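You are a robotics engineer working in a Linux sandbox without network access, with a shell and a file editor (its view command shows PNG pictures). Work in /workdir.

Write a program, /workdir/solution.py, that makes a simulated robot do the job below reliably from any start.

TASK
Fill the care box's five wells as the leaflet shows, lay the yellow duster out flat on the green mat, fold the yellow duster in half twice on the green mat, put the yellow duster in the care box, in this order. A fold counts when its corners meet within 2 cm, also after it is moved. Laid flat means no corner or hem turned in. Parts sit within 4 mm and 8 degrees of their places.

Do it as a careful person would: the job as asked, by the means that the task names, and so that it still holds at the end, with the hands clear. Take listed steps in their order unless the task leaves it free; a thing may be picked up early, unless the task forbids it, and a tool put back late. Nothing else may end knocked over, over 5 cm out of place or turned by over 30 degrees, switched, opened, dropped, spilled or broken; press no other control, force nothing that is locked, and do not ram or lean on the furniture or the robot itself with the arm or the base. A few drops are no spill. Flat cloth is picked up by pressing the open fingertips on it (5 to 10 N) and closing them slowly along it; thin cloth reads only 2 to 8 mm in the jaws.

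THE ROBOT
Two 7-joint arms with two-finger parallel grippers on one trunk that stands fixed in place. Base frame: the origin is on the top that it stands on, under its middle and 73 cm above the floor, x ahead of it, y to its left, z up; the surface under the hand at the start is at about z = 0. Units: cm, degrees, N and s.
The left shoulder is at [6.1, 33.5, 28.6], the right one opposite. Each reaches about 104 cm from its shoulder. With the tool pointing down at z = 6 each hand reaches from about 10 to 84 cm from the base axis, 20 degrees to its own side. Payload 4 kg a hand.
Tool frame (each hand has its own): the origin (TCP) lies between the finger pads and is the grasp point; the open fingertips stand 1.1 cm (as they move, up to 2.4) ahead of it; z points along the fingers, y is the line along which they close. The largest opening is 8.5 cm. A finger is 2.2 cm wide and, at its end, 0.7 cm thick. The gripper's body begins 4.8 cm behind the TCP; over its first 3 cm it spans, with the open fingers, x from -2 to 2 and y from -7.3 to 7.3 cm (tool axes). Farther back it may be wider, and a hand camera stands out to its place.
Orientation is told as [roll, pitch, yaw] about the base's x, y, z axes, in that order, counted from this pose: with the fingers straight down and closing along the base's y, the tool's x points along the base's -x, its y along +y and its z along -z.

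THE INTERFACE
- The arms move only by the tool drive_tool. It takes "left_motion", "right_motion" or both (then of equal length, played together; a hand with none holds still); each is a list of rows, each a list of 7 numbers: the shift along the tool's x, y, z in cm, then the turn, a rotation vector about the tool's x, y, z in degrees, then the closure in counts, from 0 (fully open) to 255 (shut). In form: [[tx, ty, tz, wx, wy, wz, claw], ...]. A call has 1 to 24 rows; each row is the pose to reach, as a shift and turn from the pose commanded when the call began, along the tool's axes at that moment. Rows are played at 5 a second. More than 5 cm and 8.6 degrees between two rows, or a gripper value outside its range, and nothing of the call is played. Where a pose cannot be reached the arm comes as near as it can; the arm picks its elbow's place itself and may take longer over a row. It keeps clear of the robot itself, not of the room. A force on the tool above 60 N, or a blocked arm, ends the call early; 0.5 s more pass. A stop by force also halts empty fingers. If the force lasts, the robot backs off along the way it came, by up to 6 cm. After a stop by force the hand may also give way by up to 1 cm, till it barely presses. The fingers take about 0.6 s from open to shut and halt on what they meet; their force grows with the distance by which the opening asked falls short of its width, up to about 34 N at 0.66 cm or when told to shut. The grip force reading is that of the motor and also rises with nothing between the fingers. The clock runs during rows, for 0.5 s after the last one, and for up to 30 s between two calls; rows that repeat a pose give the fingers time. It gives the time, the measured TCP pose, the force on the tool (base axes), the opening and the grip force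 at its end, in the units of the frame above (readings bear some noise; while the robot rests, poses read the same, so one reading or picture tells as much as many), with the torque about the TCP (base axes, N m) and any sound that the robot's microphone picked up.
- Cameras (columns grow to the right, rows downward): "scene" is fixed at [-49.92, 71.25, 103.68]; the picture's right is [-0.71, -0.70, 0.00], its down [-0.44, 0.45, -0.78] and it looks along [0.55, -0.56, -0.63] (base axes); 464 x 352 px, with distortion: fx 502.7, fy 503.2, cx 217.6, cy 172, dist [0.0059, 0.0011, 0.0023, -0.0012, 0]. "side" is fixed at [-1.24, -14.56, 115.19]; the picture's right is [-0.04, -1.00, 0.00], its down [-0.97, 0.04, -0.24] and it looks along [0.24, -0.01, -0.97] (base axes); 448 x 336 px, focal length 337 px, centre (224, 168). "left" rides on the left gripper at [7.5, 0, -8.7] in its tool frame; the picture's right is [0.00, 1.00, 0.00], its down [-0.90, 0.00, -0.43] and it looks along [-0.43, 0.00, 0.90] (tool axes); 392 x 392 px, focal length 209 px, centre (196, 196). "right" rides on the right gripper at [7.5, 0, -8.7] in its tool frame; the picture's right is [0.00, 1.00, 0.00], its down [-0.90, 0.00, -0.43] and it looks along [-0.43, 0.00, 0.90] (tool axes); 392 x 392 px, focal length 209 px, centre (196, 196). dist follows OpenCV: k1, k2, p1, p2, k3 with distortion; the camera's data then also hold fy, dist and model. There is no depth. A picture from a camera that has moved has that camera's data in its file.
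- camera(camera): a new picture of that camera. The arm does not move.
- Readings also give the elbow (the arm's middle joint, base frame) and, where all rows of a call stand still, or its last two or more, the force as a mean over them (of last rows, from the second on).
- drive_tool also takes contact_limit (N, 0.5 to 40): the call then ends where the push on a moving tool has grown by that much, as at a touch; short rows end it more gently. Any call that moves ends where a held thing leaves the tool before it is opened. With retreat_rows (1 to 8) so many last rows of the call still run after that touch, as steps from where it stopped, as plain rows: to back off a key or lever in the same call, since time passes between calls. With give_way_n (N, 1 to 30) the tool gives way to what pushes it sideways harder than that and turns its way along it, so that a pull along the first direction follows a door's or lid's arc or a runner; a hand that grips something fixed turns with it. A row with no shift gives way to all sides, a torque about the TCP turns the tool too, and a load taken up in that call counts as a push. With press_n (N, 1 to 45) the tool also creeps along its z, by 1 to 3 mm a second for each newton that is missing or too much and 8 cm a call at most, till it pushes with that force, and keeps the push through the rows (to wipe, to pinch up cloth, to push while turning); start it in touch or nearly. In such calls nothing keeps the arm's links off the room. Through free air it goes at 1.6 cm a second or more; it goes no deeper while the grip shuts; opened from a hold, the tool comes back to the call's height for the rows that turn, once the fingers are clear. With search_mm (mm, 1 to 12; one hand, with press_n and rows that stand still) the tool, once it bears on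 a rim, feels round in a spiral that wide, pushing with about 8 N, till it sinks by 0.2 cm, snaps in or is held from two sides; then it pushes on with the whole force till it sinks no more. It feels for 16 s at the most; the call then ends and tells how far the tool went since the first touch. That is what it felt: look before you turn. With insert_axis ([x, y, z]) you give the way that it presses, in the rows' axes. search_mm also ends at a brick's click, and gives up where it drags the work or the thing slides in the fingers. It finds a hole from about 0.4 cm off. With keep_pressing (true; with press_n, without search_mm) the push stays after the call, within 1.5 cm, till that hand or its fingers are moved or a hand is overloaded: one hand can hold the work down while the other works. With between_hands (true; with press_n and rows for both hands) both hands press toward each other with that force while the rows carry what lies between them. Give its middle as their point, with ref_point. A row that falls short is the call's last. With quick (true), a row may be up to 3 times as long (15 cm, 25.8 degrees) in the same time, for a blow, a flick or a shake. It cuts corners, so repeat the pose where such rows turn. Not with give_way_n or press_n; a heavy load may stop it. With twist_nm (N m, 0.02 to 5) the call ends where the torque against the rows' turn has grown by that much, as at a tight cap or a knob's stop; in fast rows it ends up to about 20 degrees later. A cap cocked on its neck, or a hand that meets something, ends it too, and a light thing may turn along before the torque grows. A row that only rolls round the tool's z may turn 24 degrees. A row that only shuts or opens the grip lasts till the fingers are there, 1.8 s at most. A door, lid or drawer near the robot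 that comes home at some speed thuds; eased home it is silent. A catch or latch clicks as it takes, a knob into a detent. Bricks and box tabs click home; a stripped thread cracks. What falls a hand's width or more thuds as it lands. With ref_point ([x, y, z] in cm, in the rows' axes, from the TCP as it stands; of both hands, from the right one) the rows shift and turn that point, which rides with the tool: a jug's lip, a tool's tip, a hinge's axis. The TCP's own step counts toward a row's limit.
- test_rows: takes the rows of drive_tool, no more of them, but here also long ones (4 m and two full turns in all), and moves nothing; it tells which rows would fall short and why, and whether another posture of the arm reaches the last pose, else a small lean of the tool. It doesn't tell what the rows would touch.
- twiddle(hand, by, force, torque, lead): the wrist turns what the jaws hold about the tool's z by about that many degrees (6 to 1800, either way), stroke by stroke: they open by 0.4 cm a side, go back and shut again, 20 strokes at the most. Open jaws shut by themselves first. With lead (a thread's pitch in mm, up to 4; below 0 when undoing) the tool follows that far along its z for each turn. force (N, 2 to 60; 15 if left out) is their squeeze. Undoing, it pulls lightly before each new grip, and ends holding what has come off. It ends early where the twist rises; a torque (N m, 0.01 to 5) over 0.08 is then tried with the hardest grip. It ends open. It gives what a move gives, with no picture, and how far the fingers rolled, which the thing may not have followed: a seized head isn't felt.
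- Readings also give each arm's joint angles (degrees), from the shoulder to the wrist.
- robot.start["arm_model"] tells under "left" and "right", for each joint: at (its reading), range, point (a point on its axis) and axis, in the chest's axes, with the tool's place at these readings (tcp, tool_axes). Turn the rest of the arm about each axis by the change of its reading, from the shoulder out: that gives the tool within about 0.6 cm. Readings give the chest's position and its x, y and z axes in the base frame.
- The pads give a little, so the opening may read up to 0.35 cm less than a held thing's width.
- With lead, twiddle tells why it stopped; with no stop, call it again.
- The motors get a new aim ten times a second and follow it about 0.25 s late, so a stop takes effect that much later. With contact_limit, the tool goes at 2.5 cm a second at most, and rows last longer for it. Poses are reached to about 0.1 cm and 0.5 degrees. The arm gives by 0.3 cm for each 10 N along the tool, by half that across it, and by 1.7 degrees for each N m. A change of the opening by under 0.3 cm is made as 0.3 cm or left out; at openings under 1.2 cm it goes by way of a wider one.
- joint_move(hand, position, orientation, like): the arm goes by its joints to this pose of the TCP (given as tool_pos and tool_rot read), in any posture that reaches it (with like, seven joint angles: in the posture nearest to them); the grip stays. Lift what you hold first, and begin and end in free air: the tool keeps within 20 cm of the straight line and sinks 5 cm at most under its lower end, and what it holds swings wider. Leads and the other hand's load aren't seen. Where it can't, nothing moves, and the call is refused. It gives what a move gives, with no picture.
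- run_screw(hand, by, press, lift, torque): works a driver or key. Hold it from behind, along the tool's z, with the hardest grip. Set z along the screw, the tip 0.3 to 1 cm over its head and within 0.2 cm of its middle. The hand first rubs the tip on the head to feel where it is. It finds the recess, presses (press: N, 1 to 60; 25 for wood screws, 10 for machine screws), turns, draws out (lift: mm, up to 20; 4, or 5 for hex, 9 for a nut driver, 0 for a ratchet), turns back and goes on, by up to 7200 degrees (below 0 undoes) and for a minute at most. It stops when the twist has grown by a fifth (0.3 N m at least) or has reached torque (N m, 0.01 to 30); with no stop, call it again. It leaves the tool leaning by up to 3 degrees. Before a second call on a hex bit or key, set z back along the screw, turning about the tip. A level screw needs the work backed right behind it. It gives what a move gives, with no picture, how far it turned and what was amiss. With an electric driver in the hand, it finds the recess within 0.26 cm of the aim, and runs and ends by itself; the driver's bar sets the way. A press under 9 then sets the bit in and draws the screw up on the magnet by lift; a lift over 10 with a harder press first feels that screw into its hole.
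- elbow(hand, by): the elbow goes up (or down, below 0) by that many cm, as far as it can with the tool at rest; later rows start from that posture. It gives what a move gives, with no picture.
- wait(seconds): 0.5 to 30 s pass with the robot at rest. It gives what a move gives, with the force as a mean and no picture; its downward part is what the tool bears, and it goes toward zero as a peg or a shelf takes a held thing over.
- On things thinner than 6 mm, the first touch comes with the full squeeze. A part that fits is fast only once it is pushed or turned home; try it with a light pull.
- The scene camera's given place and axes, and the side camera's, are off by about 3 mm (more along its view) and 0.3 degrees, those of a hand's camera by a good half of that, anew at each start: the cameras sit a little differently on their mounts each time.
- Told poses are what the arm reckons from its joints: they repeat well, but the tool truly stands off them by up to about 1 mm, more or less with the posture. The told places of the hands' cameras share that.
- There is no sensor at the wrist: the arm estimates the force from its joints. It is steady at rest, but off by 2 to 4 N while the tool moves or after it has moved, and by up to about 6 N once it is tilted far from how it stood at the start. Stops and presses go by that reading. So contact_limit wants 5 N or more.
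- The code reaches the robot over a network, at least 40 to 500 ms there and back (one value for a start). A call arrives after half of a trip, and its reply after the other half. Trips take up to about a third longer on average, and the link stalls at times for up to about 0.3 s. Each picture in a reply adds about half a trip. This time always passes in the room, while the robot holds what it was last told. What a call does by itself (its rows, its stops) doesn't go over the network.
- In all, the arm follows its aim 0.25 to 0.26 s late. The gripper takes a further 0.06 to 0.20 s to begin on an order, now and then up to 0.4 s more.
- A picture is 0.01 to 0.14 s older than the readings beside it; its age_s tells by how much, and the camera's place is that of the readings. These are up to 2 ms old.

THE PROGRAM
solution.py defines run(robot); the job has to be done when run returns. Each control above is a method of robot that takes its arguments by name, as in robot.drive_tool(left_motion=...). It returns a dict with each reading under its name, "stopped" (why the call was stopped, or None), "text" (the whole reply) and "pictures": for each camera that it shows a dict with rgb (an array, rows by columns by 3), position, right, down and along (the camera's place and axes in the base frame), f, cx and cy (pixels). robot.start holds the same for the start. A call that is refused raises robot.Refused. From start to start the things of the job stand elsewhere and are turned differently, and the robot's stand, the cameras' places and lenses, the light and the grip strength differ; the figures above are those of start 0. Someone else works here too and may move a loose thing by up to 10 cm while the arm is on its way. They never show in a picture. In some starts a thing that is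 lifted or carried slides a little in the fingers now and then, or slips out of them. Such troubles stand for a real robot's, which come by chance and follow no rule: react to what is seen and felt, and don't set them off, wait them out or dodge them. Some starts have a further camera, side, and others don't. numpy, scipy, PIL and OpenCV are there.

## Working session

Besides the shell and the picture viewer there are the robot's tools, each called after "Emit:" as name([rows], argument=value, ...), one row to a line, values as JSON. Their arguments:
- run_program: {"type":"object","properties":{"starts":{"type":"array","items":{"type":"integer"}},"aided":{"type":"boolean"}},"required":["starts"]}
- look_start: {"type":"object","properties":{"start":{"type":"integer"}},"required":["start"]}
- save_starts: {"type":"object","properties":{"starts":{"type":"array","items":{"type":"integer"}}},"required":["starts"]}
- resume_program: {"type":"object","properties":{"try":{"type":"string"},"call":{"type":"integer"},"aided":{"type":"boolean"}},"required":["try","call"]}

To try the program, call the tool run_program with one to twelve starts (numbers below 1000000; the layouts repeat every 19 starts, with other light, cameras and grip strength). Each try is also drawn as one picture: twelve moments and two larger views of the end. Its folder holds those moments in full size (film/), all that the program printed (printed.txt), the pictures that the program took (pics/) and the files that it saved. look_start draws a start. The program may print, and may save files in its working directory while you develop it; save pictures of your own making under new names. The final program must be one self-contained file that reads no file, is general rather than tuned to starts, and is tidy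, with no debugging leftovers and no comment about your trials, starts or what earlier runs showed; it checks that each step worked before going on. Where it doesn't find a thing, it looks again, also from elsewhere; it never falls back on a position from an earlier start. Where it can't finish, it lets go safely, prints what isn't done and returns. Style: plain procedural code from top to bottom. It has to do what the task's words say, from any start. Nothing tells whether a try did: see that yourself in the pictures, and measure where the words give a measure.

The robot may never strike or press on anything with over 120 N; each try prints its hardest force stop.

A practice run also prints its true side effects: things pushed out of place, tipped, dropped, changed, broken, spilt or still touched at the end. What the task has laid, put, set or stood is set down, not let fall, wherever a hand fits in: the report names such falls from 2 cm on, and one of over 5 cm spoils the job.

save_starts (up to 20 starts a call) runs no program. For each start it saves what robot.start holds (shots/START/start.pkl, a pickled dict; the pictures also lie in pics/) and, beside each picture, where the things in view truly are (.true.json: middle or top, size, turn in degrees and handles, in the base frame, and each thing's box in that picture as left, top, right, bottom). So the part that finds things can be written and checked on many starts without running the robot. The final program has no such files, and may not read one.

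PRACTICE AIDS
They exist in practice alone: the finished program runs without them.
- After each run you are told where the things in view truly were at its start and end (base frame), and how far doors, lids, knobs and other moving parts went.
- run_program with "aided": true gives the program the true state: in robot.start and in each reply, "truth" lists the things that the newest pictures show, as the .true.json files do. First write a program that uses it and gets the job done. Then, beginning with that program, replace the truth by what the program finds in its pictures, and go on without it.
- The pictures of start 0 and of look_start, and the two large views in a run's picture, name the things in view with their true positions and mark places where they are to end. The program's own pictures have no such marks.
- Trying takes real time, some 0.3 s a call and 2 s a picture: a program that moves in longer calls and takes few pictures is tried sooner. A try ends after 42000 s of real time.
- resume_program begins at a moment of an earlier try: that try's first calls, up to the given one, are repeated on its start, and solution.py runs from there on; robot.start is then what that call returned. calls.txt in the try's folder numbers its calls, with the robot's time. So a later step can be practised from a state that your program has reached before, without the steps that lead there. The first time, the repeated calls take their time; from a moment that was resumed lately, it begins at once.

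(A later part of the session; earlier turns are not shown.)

```bash
cd /workdir; cat s/cloth.py
```

```text
# ---------------------------------------------------------------- seeing the duster

SIDE = 31.2                                 # of the duster
NEAREST = 15.0                              # hanging cloth is clear of the robot's feet from here on
THIN, TWO_LAYERS = 0.1, 0.34                # the least that the jaws read on it
CELL, PACE = 0.2, 0.25                      # grain of a top view; step along an outline


def on_mat(x, y, z=0):
    return S['mat'][0] + turn(UP, S['mat'][1]) @ [x, y, z]


def on_cloth(place, layers=1):
    return at(place, floor_under(place[None])[0] + 0.25 * layers - 0.1)


def yellow(rgb):
    r, g, b = np.moveaxis(blur(rgb, 0.8), -1, 0)
    excess = (r + g) / 2 - b
    purity = excess / (r + 10)
    core = (purity > 0.45) & (g > 0.65 * r) & (g < 1.05 * r) & (excess > 40)
    if core.sum() < 50:
        return core
    return (r > 0.97 * g) & (g > 0.65 * r) & ((excess > 0.5 * np.median(excess[core])) | (purity > 0.42) & (excess > 25))


def trace(pic, centre, z=0.4):
    """The duster in a picture: its outline counterclockwise, how creased it looks along that, and whether all is in view."""
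    steps = np.arange(-44, 44, CELL)
    places = np.stack(np.meshgrid(centre[0] + steps, centre[1] + steps, [z], indexing='ij'), axis=-1)[:, :, 0]
    uv = project(pic, places)
    rgb, shown = sample(pic['rgb'].astype(np.float32), uv), sample(pic['open'], uv) > 0.9
    mask = cv2.morphologyEx((yellow(rgb) & shown).astype(np.uint8), cv2.MORPH_CLOSE, np.ones((3, 3)))
    loop = max(cv2.findContours(mask, cv2.RETR_EXTERNAL, cv2.CHAIN_APPROX_NONE)[0], key=cv2.contourArea, default=None)
    if loop is None or cv2.contourArea(loop) * CELL ** 2 < 60:
        return None
    inner = cv2.erode(cv2.drawContours(np.zeros_like(mask), [loop], 0, 1, -1), np.ones((5, 5))).astype(np.float32)

    def local_mean(image, cm):
        return blur(image * inner, cm / CELL) / (blur(inner, cm / CELL) + 1e-6)

    tone = np.log(rgb + 25)
    creases = local_mean(sum(np.abs(local_mean(t, 0.3) - local_mean(t, 1.2)) for t in (tone[..., 1], tone[..., 2])), 2)
    cells = tuple(loop[::-1, 0, ::-1].T)
    line = ndimage.gaussian_filter1d(np.column_stack([places[cells], creases[cells]]), 1.5, axis=0, mode='wrap')
    line = line if area(line) > 0 else line[::-1]
    run = np.cumsum(np.linalg.norm((line - np.roll(line, 1, 0))[:, :2], axis=1))
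    line = np.stack([np.interp(np.arange(0, run[-1], PACE), run, column, period=run[-1]) for column in line.T], axis=1)
    return dict(outline=line[:, :3] * [1, 1, 0], creases=line[:, 3], whole=cv2.erode(shown * np.uint8(1), np.ones((5, 5)))[cells].all())


def area(outline):
    return float(np.sum(outline[:, 0] * np.roll(outline[:, 1], -1) - outline[:, 1] * np.roll(outline[:, 0], -1)) / 2)


def bends(outline, near, far):
    """At each point of an outline: the inner angle between the stretches near to far cm either way, and its middle heading."""
    back, on = (np.roll(outline, s * int(far / PACE), 0) - np.roll(outline, s * int(near / PACE), 0) for s in (1, -1))
    angle = np.degrees(np.arctan2(np.cross(on, back)[:, 2], (on * back).sum(axis=1))) % 360
    return angle, np.degrees(np.arctan2(on[:, 1], on[:, 0])) + angle / 2


def tips(outline):
    angle = bends(outline, 0, 2)[0]
    return np.flatnonzero((angle == ndimage.minimum_filter1d(angle, 21, mode='wrap')) & (angle < 145))


def rectangle(outline):
    """The least rectangle round an outline: its middle, its yaw, its depth along that and its width."""
    yaw = (cv2.minAreaRect(outline[:, :2].astype(np.float32))[2] + 45) % 90 - 45
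    local = outline @ turn(UP, yaw)
    return turn(UP, yaw) @ (local.max(axis=0) + local.min(axis=0)) / 2, yaw, *np.ptp(local, axis=0)[:2]


def corners(outline):
    """Where the lines along an outline's four sides meet: far left, near left, near right, far right."""
    ends = np.linalg.norm(frame(*rectangle(outline), 0, 99)[:, None] - outline, axis=2).argmin(axis=1)
    lines = []
    for a, b in zip(np.roll(ends, 1), ends):
        run = outline[(a + np.arange(10, max((b - a) % len(outline) - 10, 12))) % len(outline), :2]
        normal = np.linalg.svd(run - run.mean(axis=0))[2][1]
        lines.append([*normal, -normal @ run.mean(axis=0)])
    meets = np.cross(lines, np.roll(lines, -1, 0))
    return meets / (meets[:, 2:] + 1e-9) * [1, 1, 0]


def measures(outline):
    """An outline's sides (far, left, near, right), and how far it stays from each of their corners."""
    points = corners(outline)
    return np.linalg.norm(points - np.roll(points, 1, 0), axis=1), np.linalg.norm(points[:, None] - outline, axis=2).min(axis=1)


def lies_on_mat(outline):
    return np.abs((outline - S['mat'][0]) @ turn(UP, S['mat'][1]))[:, :2].max() < 21


def stand_by(hand):
    """Takes a hand off the mat."""
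    if hand == 'left':
        park(hand)
    else:
        travel(hand, leaning(hand, at([24, S['mat'][0][1] - 36], 24), 0))


def look_at_duster(centre, height=52, hand='left', tag='look'):
    """The whole duster from above. Looks from other places till it is in view."""
    z, elsewhere = max(centre[2], 0.4), [on_mat(-4, 26), on_mat(0, 0), on_mat(2, -30), on_mat(10, 24), on_mat(-16, 40)]
    for attempt in range(8):
        stand_by(other(hand))
        pose = eye_pose(hand, at(centre, height), 0, 8)
        shape = pose and travel(hand, pose) and trace(picture(hand, tag), centre, z)
        if shape and (shape['whole'] or attempt > 2):
            du(tag); log('area %.0f' % area(shape['outline']), 'sides, cuts', *(m.round(1) for m in measures(shape['outline'])))  #D
            for either in HANDS:
                straighten(either)
            return shape
        log('LOOK AGAIN', centre, bool(pose), bool(shape))  #D
        centre = rectangle(shape['outline'])[0] if shape else elsewhere[attempt % len(elsewhere)]
        hand, height = 'left' if centre[1] > on_mat(0, -20)[1] else 'right', min(height + 10, 52)
    raise Failed('the duster is nowhere to be seen')


# ---------------------------------------------------------------- holding cloth

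def at_tips(tip, R):
    """The pose in which the lowest edge of the fingertips is at the height of tip."""
    return tip - TIP * R[:, 2] + 1.1 * abs(R[2, 0]) * UP, R


def leaning(hand, tip, yaw, away=ORIGIN):
    """A pose for the fingertips, the wrist leaning by the vector away (degrees) and along the arm as its reach needs."""
    base = Rot.from_rotvec(np.cross(UP, away), degrees=True).as_matrix() @ downward(yaw)
    side, best = np.cross(tip - SHOULDER[hand], UP), (-np.inf, None)
    for angle in sorted(range(-44, 70, 2), key=abs):
        pose = at_tips(tip, turn(side, angle) @ base)
        best = max(best, (slack(hand, *pose), pose), key=lambda b: b[0])
        if best[0] > 1:
            break
    return best[1]


def limbs(hand, p, R):
    """Balls (x, y, z, radius) that cover a hand, its camera and its arm."""
    local = np.array([[0, 1.6, 0, 1.6], [0, -1.6, 0, 1.6], [0, 3.5, -5.5, 2.8], [0, -3.5, -5.5, 2.8], [7.5, 0, -10.5, 3.4],
                      *([0, 0, -z, 4.4] for z in (10, 15, 20, 25, WRIST))])
    q = np.radians(posture(hand, p, R)[0])
    wrist = p - WRIST * R[:, 2]
    elbow = SHOULDER[hand] + UPPER_ARM * (np.sin(q[1]) * way(heading(wrist - SHOULDER[hand])) + np.cos(q[1]) * UP)
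    return np.vstack([np.column_stack([p + local[:, :3] @ R.T, local[:, 3]]), np.linspace([*wrist, 4.6], [*elbow, 5], 6)[1:],
                      np.linspace([*elbow, 5], [*SHOULDER[hand], 5.5], 7)[1:]])


def hold_poses(hand, grip, keys, slant=0):
    """A hand's poses for keys (middle, spin, widening) of a pair of hands; grip is its (offset from their middle, yaw).

    The right wrist leans to the right by slant degrees at least.
    """
    offset, yaw = grip
    span, poses = 2 * np.linalg.norm(offset), []
    for middle, spin, more in keys:
        out = turn(UP, spin) @ offset * 2 / max(span, 1)
        tip = middle + out * (span + more) / 2
        across = max(slant, np.clip(1.8 * (tip[1] - 12), 0, 36) * np.clip((tip[2] - 1.2) / 7, 0, 1) * out[0] ** 2) * (hand == 'right')
        poses.append(leaning(hand, tip, yaw + spin, out * np.clip(1.5 * (25 - span - more), 0, 19) + across * way(-90)))
    return poses


def pinch_choices(hand, spot, middle, keys, points):
    """The ways, as (cost, pose, yaw, balls), for a hand to pinch at a spot and to follow keys.

    A spot is a place, a closing line, how strictly that is meant, and any shifts that the hand is to make there.
    """
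    place, closing, strictness, *shifts = spot
    choices = []
    for yaw in closing + 90 + np.arange(0, 360, 15):
        cost = strictness * abs(wrap(2 * (yaw - closing - 90))) / 2
        later = hold_poses(hand, (at(place - middle, 0), yaw), keys) if cost < 100 else None
        if later is None or any(slack(hand, *pose) < 0 or clearance(*pose, 4, points) < 0.5 for pose in later):
            continue
        rolls = [posture(hand, *pose)[0][6] for pose in later]
        for tilt in (0, 8, -8, 16, -16, 24, -24, 32, -32, 40):
            p, R = at_tips(place, downward(yaw, tilt))
            roll = np.array([posture(hand, p, R)[0][6]] + rolls)
            if (np.abs(np.diff(roll)).max(initial=0) < 170
                    and all(min(slack(hand, p + shift + z * UP, R) for z in (0, 7)) >= 0 and clearance(p + shift, R, 5, points) > 0.5
                            for shift in [ORIGIN] + shifts)):
                strain = abs(tilt) + 0.04 * np.abs(roll).max() + 0.5 * max(0, np.abs(roll).max() - 130)
                choices.append((cost + strain, (p, R), yaw, [limbs(hand, *pose) for pose in [(p, R)] + later]))
    return sorted(choices, key=lambda choice: choice[0])[:70]


def pinch_plans(spots, lift, lay, margin=5):
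    """Ways for one hand or both to pinch at spots and to follow the keys of lift and lay clear of each other.

    The cheapest comes first; each of the others has a wrist turned differently.
    """
    middle, points = np.mean([spot[0] for spot in spots.values()], axis=0), obstacles()
    choices = [pinch_choices(hand, spot, middle, [lift[-1], lay[-1]], points) for hand, spot in spots.items()]
    if not all(choices):
        return
    costs = sum(np.meshgrid(*([choice[0] for choice in c] for c in choices), indexing='ij'))
    yaws = np.array(np.meshgrid(*([choice[2] for choice in c] for c in choices), indexing='ij'))
    if len(choices) == 2:
        a, b = (np.array([choice[3] for choice in c]) for c in choices)
        room = np.array([(np.linalg.norm(balls[:, :, None, :3] - b[:, :, None, :, :3], axis=-1)
                          - balls[:, :, None, 3] - b[:, :, None, :, 3]).min(axis=(1, 2, 3)) for balls in a])
        costs = costs + np.where(room < 1.5, np.inf, 8 * np.maximum(0, margin - room))
    for _ in range(4):
        if costs.min() < np.inf:
            best = {hand: c[k] for hand, c, k in zip(spots, choices, np.unravel_index(np.argmin(costs), costs.shape))}
            yield dict(cost=costs.min(), lift=lift, lay=lay, poses={hand: choice[1] for hand, choice in best.items()},
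                       grips={hand: (at(spots[hand][0] - middle, 0), choice[2]) for hand, choice in best.items()})
            costs[np.all([np.abs(wrap(y - choice[2])) < 40 for y, choice in zip(yaws, best.values())], axis=0)] = np.inf


def reach_down(plan, gap):
    """Sets the fingertips just above the cloth, if the arms can follow the whole plan. Returns whether it did."""
    poses = plan['poses']
    log('GRIPS', *(p + TIP * R[:, 2] for p, R in poses.values()), 'cost %.0f spin %.0f' % (plan['cost'], plan['lift'][-1][1]), *[(round(wrap(g[1])), round(np.degrees(np.arcsin(poses[h][1][2, 0])))) for h, g in plan['grips'].items()])  #D
    ways, points = {}, obstacles()
    for hand, (p, R) in poses.items():
        beside = p + 9 * UP + unit(SHOULDER[hand] * [0, 1, 0]) * 10 * (len(poses) - 1)
        roomy = all(clearance(place, R, 8.5, points) > 1 for place in np.linspace(at(beside, 16), p + 6 * UP, 5))
        path = next(ways_to(hand, (beside if roomy and slack(hand, beside, R) > 0 else p + 9 * UP, R)), None)
        if path is None:
            return False
        ways[hand] = path[:-1] + [(p + 6 * UP, R, claw(gap))]
    return (reachable({hand: path + [poses[hand]] + hold_poses(hand, plan['grips'][hand], plan['lift'])
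                       + hold_poses(hand, plan['grips'][hand], plan['lay'], plan.get('slant', 0)) for hand, path in ways.items()})
            and move(ways, hold=2) and move({hand: [(p + 0.3 * UP, R)] for hand, (p, R) in poses.items()}, step=2.5))


def first_reached(plans, gap):
    return next((plan for plan in plans if reach_down(plan, gap)), None)


def shorter(gap):
    """By how much the fingers reach less far when they are wide open."""
    return 0.215 * max(0, gap - 4.6)


def pinch(hands, gap, force, pinning=None):
    """Presses the open fingertips on the cloth, shuts them along it and lifts a little.

    With pinning, a direction for each hand, the finger on that side stays where it is and the other sweeps up to it.
    """
    for wait in (3, 0, 0):
        gaps = [gap] * wait + list(np.linspace(gap, 0, max(7, int(gap) + 2))[1:]) + [0]
        if play({hand: [(S['aim'][hand][0] + (gap - g) / 2 * (pinning[hand] if pinning else 0) + (shorter(gap) - shorter(g)) * UP,
                         S['aim'][hand][1], claw(g) if g else SHUT) for g in gaps] for hand in hands}, press_n=force):
            break
        gap = max(reading(hand, 'finger_gap') for hand in hands)
    pinched = [reading(hand, 'finger_gap') for hand in hands]  #D
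    play({hand: [(measured(hand)[0] + z * UP, S['aim'][hand][1], SHUT) for z in (0.2, 0.2, 0.7, 1.4, 2.2, 2.2)] for hand in hands})
    log('pinched', pinched, [reading(hand, 'finger_gap') for hand in hands], 'gap %.1f F %.0f' % (gap, force))  #D


def holds_cloth(hands):
    return all(reading(hand, 'finger_gap') > THIN for hand in hands)


def release(hands, gap=4.5):
    play({hand: [(p - min(s, 3) * R[:, 2] + max(s - 3, 0) * UP, R, claw(gap)) for s in (0, 0, 0, 1, 3, 6, 10)]
          for hand, (p, R) in S['aim'].items() if hand in hands})


def take_cloth(poses, centre, gap, force, least=1.5 * THIN):
    """Pinches the cloth in each hand; one that finds too little tries again nearer to centre. Returns whether all hold some."""
    pinch(list(poses), gap, force)
    for hand, (p, R) in poses.items():
        for attempt in (1, 2, 3):
            if reading(hand, 'finger_gap') < least:
                stay([hand], [SHUT] + [claw(gap + 0.3 * attempt)] * 3, [-1.2, -1.2, -1.2, 0.5])
                move({hand: [(p + 0.4 * attempt * way(heading(centre - p - TIP * R[:, 2])) + 0.3 * UP, R)]}, step=1)
                pinch([hand], gap + 0.3 * attempt, force + 2)
    if holds_cloth(poses):
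        return True
    release(list(poses))
    return False


def swing(grips, keys, step=4.5, slant=0, **options):
    """Takes the hands through keys (middle, spin, widening), also if one loses the cloth. Returns whether they got through."""
< truncated lines 284-286 >
.../ 20, abs(b[2] - a[2]) / 6, 0.1)))
        fine += [[u + (v - u) * (k + 1) / count for u, v in zip(a, b)] for k in range(count)]
    ways = {hand: hold_poses(hand, grip, fine, slant) for hand, grip in grips.items()}
    for _ in range(3):
        if move(ways, step=step, **options):
            return True
        if 'left the tool' not in S['last']['text'] or 'contact_limit' in options:
            break
        nearest = np.argmin(sum(np.linalg.norm([p - S['aim'][hand][0] for p, R in ways[hand]], axis=1) for hand in ways))
        ways = {hand: path[nearest:] for hand, path in ways.items()}
    return False


def lift_keys(start, top, spin, more=0):
    """Keys from the table up to top, turning by spin on the way."""
    return [(at(start, 8), 0, 0), (at(0.7 * start + 0.3 * top, 0.75 * top[2] + 1), 0.3 * spin, 0),
            (at(0.3 * start + 0.7 * top, top[2] + 1), 0.7 * spin, more), (top, spin, more)]


def lay_way(end, toward, length, run):
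    """Places through which the top of a hanging cloth goes, so that its lower hem trails and it comes to lie straight."""
    return [at(end - s * way(toward), z) for s, z in ((run, length + 2.5), (run - 1, length + 0.9), (run - 9, length - 1.5), (3.5, 2.6), (0, 1.1))]


def lay_plans(spots, places, spin, more=0, margin=5):
    start = np.mean([spot[0] for spot in spots.values()], axis=0)
    return pinch_plans(spots, lift_keys(start, places[0], spin, more), [(place, spin, more) for place in places[1:]], margin)


def lay(grips, keys, slant=0):
    """Draws the hanging cloth down onto the table."""
    if not swing(grips, keys, 3.2, slant):
        swing(grips, keys[-1:], 3.2)


# ---------------------------------------------------------------- spreading the duster

def tip_spot(outline, index):
    """A place for a pinch just inside a point of the outline, and the heading inward there."""
    angle, inward = (values[index] for values in bends(outline, 0.75, 4))
    depth = np.clip(1.7 / np.sin(np.radians(min(angle, 180)) / 2), 1.9, 3)
    return on_cloth(outline[index] + depth * way(inward)), inward


def hem_spot(outline, index, sense, depth, strictness):
    """A spot for a pinch across the edge that leaves a point of the outline counterclockwise (sense 1) or clockwise.

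    It lies beyond where that edge gets straight, because a corner that is turned in stays so once it has been squeezed.
    """
    angle = bends(outline, 0.75, 4)[0][index]
    if angle < 65:
        place, inward = tip_spot(outline, index)
        return place, inward, 0.3
    edge = outline[(index + sense * np.arange(48)) % len(outline)]
    depths = [sense * np.cross(unit(edge[k + 25] - edge[k]), edge[:k + 26] - edge[k])[:, 2] for k in range(22)]
    first = next((k for k, d in enumerate(depths) if np.abs(d[k:]).max() < 0.4 and d[0] >= 0.07 * k), 0)
    run = edge[first + 4:first + 20]
    along = unit(run[-4:].mean(axis=0) - run[:4].mean(axis=0))
    inward = sense * np.cross(UP, along)
    start = run.mean(axis=0) + along * (along @ (edge[first] - run.mean(axis=0)))
    aside = 2.3 if first > 2 or angle > 100 else np.clip(1.7 + depth / np.tan(np.radians(angle)), 1.7, 3)
    return on_cloth(start + aside * along + depth * inward), heading(inward), strictness


def thin_ends(shape):
    """Points of the outline that stand out and look like one layer; the best first."""
    outline = shape['outline']
    merit = np.linalg.norm(outline - outline.mean(axis=0), axis=1) - 200 * shape['creases']
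    merit -= [max([0] + [9 - dist(point, place) for place in S['held']]) for point in outline]
    peaks = np.flatnonzero(merit == ndimage.maximum_filter1d(merit, 41, mode='wrap'))
    near = [min(tips(outline), key=lambda k: dist(outline[k], outline[peak]), default=peak) for peak in peaks]
    return [k if dist(outline[k], outline[peak]) < 3 else peak
            for _, k, peak in sorted(zip(-merit[peaks], near, peaks))]


def leave_hem(hands, toward):
    """Opens the jaws on a hem that they have laid. If they are square to it they first tip it outward."""
    square = holds_cloth(hands) and all(abs(S['aim'][hand][1][:, 1] @ way(toward)) > 0.9 for hand in hands)
    tipping = turn(way(toward - 90), 25 * square)
    move({hand: [at_tips(at(p + TIP * R[:, 2], 1.05), tipping @ R)] for hand, (p, R) in S['aim'].items() if hand in hands}, step=0.7)
    out = tipping @ way(toward) * square
    play({hand: [(p + gap / 2 * out + z * UP, R, claw(gap)) for gap, z in zip([1.5, 3] + [4.5] * 6, (0, 0, 0, 0, 1, 3, 6, 10))]
          for hand, (p, R) in S['aim'].items() if hand in hands})


def drag_out(shape):
    """Hangs the duster from one point and trails it across the mat, so that a corner comes last. Returns whether it did."""
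    outline = shape['outline']
    places = [on_mat(2, y, z) for y, z in ((33, 45), (25, 41), (14, 32), (-10, 3), (-13, 2.3))]
    for index in thin_ends(shape)[:4]:
        spots = [hem_spot(outline, index, sense, 2.3, 0.5) for sense in (1, -1)]
        plans = [dict(plan, cost=plan['cost'] + extra) for spot in spots for spin, extra in ((wrap(90 - spot[1]), 0), (0, 25))
                 for plan in lay_plans({'left': spot}, places, spin)]
        plan = first_reached(sorted(plans, key=lambda plan: plan['cost'])[:5], 3.6)
        if plan:
            S.update(held=[outline[index]], trail=90, repeats=0)
            if not take_cloth(plan['poses'], outline.mean(axis=0), 3.6, 7):
                return False
            swing(plan['grips'], plan['lift'], hold=1)
            lay(plan['grips'], plan['lay'])
            leave_hem(['left'], -90)
            S['held'] = [places[-1]]
            return True
    return False


def hem_pairs(shape):
    """Stretches (cost, from, to) of the outline that may be a hem, with a corner at one end at least; the likeliest first."""
    outline, count, ends = shape['outline'], len(shape['outline']), tips(shape['outline'])
    doubt = 100 * shape['creases'] + 10
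    doubt[ends] += np.minimum(0.3 * np.abs(bends(outline, 0, 2)[0][ends] - 100), 9) - 10
    depth = outline @ way(S['trail'])
    doubt[ends] -= 4 * (depth[ends] > depth.max() - 3)
    pairs = set()
    for a in ends:
        for sense in (1, -1):
            options = []
            for steps in range(int(14 / PACE), min(int(40 / PACE), count // 2)):
                run = (a + sense * np.arange(steps + 1)) % count
                b, chord = run[-1], outline[run[-1]] - outline[a]
                span = np.linalg.norm(chord)
                if 15 < span < 33.5 and (b in ends or steps % 6 == 0):
                    bulge = sense * np.cross(outline[run] - outline[a], chord / span)[:, 2]
                    held = sum(any(dist(outline[k], place) < 7 for place in S['held']) for k in (a, b))
                    parallel = abs(chord @ way(S['trail'])) < 0.5 * span
                    cost = (doubt[a] + doubt[b] + 0.5 * min(doubt[a], doubt[b]) + 3 * bulge.max() - 3 * bulge.min()
                            + max(0, 30.5 - span) + (0, 0, 12)[held] + 5 * S['repeats'] * parallel * (span < 29.5)
                            + 15 * sum(dist(outline[k], place) < 5 for k in (a, b) for place in S['missed']))
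                    options.append((round(cost, 1), *(a, b)[::sense]))
            pairs.update(sorted(options)[:1])
    return sorted(pairs)


def hem_plans(outline, a, b, depth):
    """The ways for both hands to take a stretch of the outline and to lay the duster out behind it, the stretch leading."""
    out = heading(outline[b] - outline[a]) - 90
    spots = [hem_spot(outline, k, sense, depth, 0.8 if area(outline) > 0.55 * SIDE ** 2 else 0.5) for k, sense in ((a, 1), (b, -1))]
    span = dist(spots[0][0], spots[1][0])
    length = float(np.hypot(27.7, max(0, 27 - span)))
    for toward, (right, left) in ((0, spots), (180, spots[::-1])):
        spin = wrap(toward - out)
        x = max(on_mat(13.5, 0)[0], NEAREST + length + 9) if toward == 0 else max(on_mat(-13.5, 0)[0], NEAREST + 6)
        places = lay_way(at([x, on_mat(0, max(span, 24) / 2 - 14)[1]], 0), toward, length, length + 9)
        for plan in lay_plans({'left': left, 'right': right}, places, spin) if abs(spin) < 125 else ():
            yield dict(plan, cost=plan['cost'] + 0.1 * abs(spin), span=span, toward=toward, ends=outline[[a, b]])


def draw_taut(plan):
    """Moves the left hand away from the right one till the cloth pulls on that. Returns by how much."""
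    top, spin, _ = plan['lift'][-1]
    most, rest = 33 - plan['span'], reading('right', 'wrist_force')[1]
    p, R = measured('left')
    for _ in range(3):
        done = swing({'left': plan['grips']['left']}, [(top + most / 2 * way(90), spin, most)], step=0.5, contact_limit=5)
        pull = reading('right', 'wrist_force')[1] - rest
        log('pull %.1f' % pull, [reading(h, 'finger_gap') for h in HANDS])  #D
        if done or pull > 1.3 or not holds_cloth(HANDS):
            break
    after = measured('left')
    more = (after[0] + TIP * after[1][:, 2] - p - TIP * R[:, 2])[1]
    log('taut %.1f -> %.1f' % (plan['span'], plan['span'] + more))  #D
    return more - 0.8


def wipe(strokes, force, widening=0):
    """Slides each hand's pressed fingertips along its stroke (place, shift). Returns whether the arms could."""
    spots = {hand: (on_cloth(place), heading(shift), 2 if widening else 0.3, shift) for hand, (place, shift) in strokes.items()}
    keys = [(at(spots['left'][0] + spots['right'][0], 16) / 2, 0, 0)]
    if not first_reached(pinch_plans(spots, keys, keys), 1.3):
        return False
    shares = [0, 0, *np.linspace(0, 1, 10), 1, 1]
    play({hand: [(S['aim'][hand][0] + f * shift - 0.15 * max(0, f * widening - 2.7) * UP, S['aim'][hand][1], claw(1.3 + f * widening))
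                 for f in shares] for hand, (_, shift) in strokes.items()}, press_n=force)
    play({hand: [(measured(hand)[0] + z * UP, R, S['claw'][hand]) for z in (1, 3, 6, 10)] for hand, (p, R) in S['aim'].items()})
    return True


def corner_stroke(outline, index, inset, length):
    points = corners(outline)
    out = unit(points[index] - points.mean(axis=0))
    return points[index] - inset * out, length * out


def smooth_corners(outline):
    """Strokes the corners flat, two at a time: the inner finger stays, the outer one slides out over the corner."""
    insets = np.maximum(5.5, 2 * measures(outline)[1] + 1.5)
    for pair in ((0, 3), (1, 2)):
        wipe({hand: corner_stroke(outline, k, insets[k], 2.75) for hand, k in zip(HANDS, pair)}, 4, 5.5)


def unroll(outline, index):
    """Draws the duster away from a corner that is tucked under, pressing on that so that the mat holds it back."""
    cut, hand = measures(outline)[1][index], HANDS[index // 2]
    place, shift = corner_stroke(outline, index, cut + 1.1, -min(2 * cut + 1.5, 6.5))
    for inset in (3, 6, 9):
        strokes = {hand: (place, shift), other(hand): (corner_stroke(outline, index - 2, inset, 0)[0], shift)}
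        if wipe({either: strokes[either] for either in HANDS}, 5):
            break


def slide_onto_mat(outline):
    """Draws the flat duster toward the middle of the mat by its two leading corners."""
    shift = 0.8 * (S['mat'][0] - corners(outline).mean(axis=0))
    for inset in (2.5, 5, 8):
        if wipe({hand: (corner_stroke(outline, k, inset, 0)[0], shift) for hand, k in zip(HANDS, (0, 3) if shift[0] > 0 else (1, 2))}, 5):
            break


def lay_out(shape, gap, force, inset):
    """Lifts the duster by its likeliest hem, draws that taut and lays the rest out behind it. Returns whether it did."""
    outline, plans = shape['outline'], []
    for cost, a, b in hem_pairs(shape)[:5]:
        if sum(rank < cost for rank, plan in plans) < 6:
            plans += [(cost + 0.08 * plan['cost'], plan) for plan in hem_plans(outline, a, b, gap / 2 + inset)]
    plan = first_reached((plan for _, plan in sorted(plans, key=lambda p: p[0])[:12]), gap)
    if plan is None:
        return False
    log('LAY span %.1f to %d' % (plan['span'], plan['toward']), 'var', gap, force, inset)  #D
    if not take_cloth(plan['poses'], outline.mean(axis=0), gap, force):
        S['missed'] += list(plan['ends'])
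        return False
    swing(plan['grips'], plan['lift'], hold=2)
    more = draw_taut(plan) if plan['span'] < 26.8 and holds_cloth(HANDS) else np.clip(27.9 - plan['span'], 0.2, 0.6)
    du('hang')  #D
    lay(plan['grips'], [(at(place, max(place[2], 2.3)) + more / 2 * way(90), spin, more) for place, spin, _ in plan['lay']])
    du('laid')  #D
    leave_hem(HANDS, plan['toward'])
    S.update(held=[measured(hand)[0] for hand in HANDS], trail=plan['toward'] + 180, missed=[],
             repeats=(S['repeats'] if abs(plan['lift'][-1][1]) < 40 else 0) + 1)
    return True


def flatten(shape, allowance):
    """Smooths a duster that is nearly flat, and mends what little is left. Returns how it lies then and whether that will do."""
    for attempt in range(7):
        outline = shape['outline']
        sides, cuts = measures(outline)
        even = attempt > 0 and sides.min() > 30.1 - allowance and area(outline) > 945 - 25 * allowance
        square = cuts.max() < 0.9 + allowance / 2
        if even and square and lies_on_mat(outline):
            return shape, True
        if sides.min() < 28.5 or area(outline) < 905 or attempt == 6:
            break
        if even and square:
            log('SLIDE')  #D
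            slide_onto_mat(outline)
        elif attempt in (1, 3) and not square:
            log('UNROLL', cuts.argmax())  #D
            unroll(outline, cuts.argmax())
        elif attempt in (0, 2, 4):
            smooth_corners(outline)
        else:
            break
        shape = look_at_duster(on_mat(0, 0), tag='smooth')
    return shape, False


def spread(shape):
    """Lays the duster out flat on the mat. Returns its outline.

    Where a lay brings no gain the jaws had several layers, so the next one takes another bite.
    """
    S.update(missed=[], repeats=0)
    bites = ((4.2, 7, 0.3), (2.8, 5, 0), (3, 4, 1.2))
    lays = stalls = smoothings = 0
    for _ in range(24):
        if area(shape['outline']) > 905 and measures(shape['outline'])[0].min() > 28.5:
            shape, flat = flatten(shape, min(0.2 * smoothings, 0.8))
            if flat:
                return shape['outline']
            smoothings += 1
        if time.time() - T0 > LIMIT: raise Failed('time')  #D
        share = area(shape['outline']) / SIDE ** 2
        hang = share < 0.45 and lays % 4 == 0 or len(S['missed']) > 4
        done = drag_out(shape) if hang else lay_out(shape, *(bites[stalls % 3] if share < 0.7 else (4.2, 7, -0.1)))
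        if not done:
            S['missed'] += [ORIGIN]
        elif hang:
            S['missed'] = []
        lays = lays + done if share < 0.45 else 1
        shape = look_at_duster(on_mat(2, 5 * hang) if done else rectangle(shape['outline'])[0], tag='op')
        stalls = 0 if hang or area(shape['outline']) / SIDE ** 2 > share + 0.15 else stalls + 1
    raise Failed('the duster does not come to lie flat')
```

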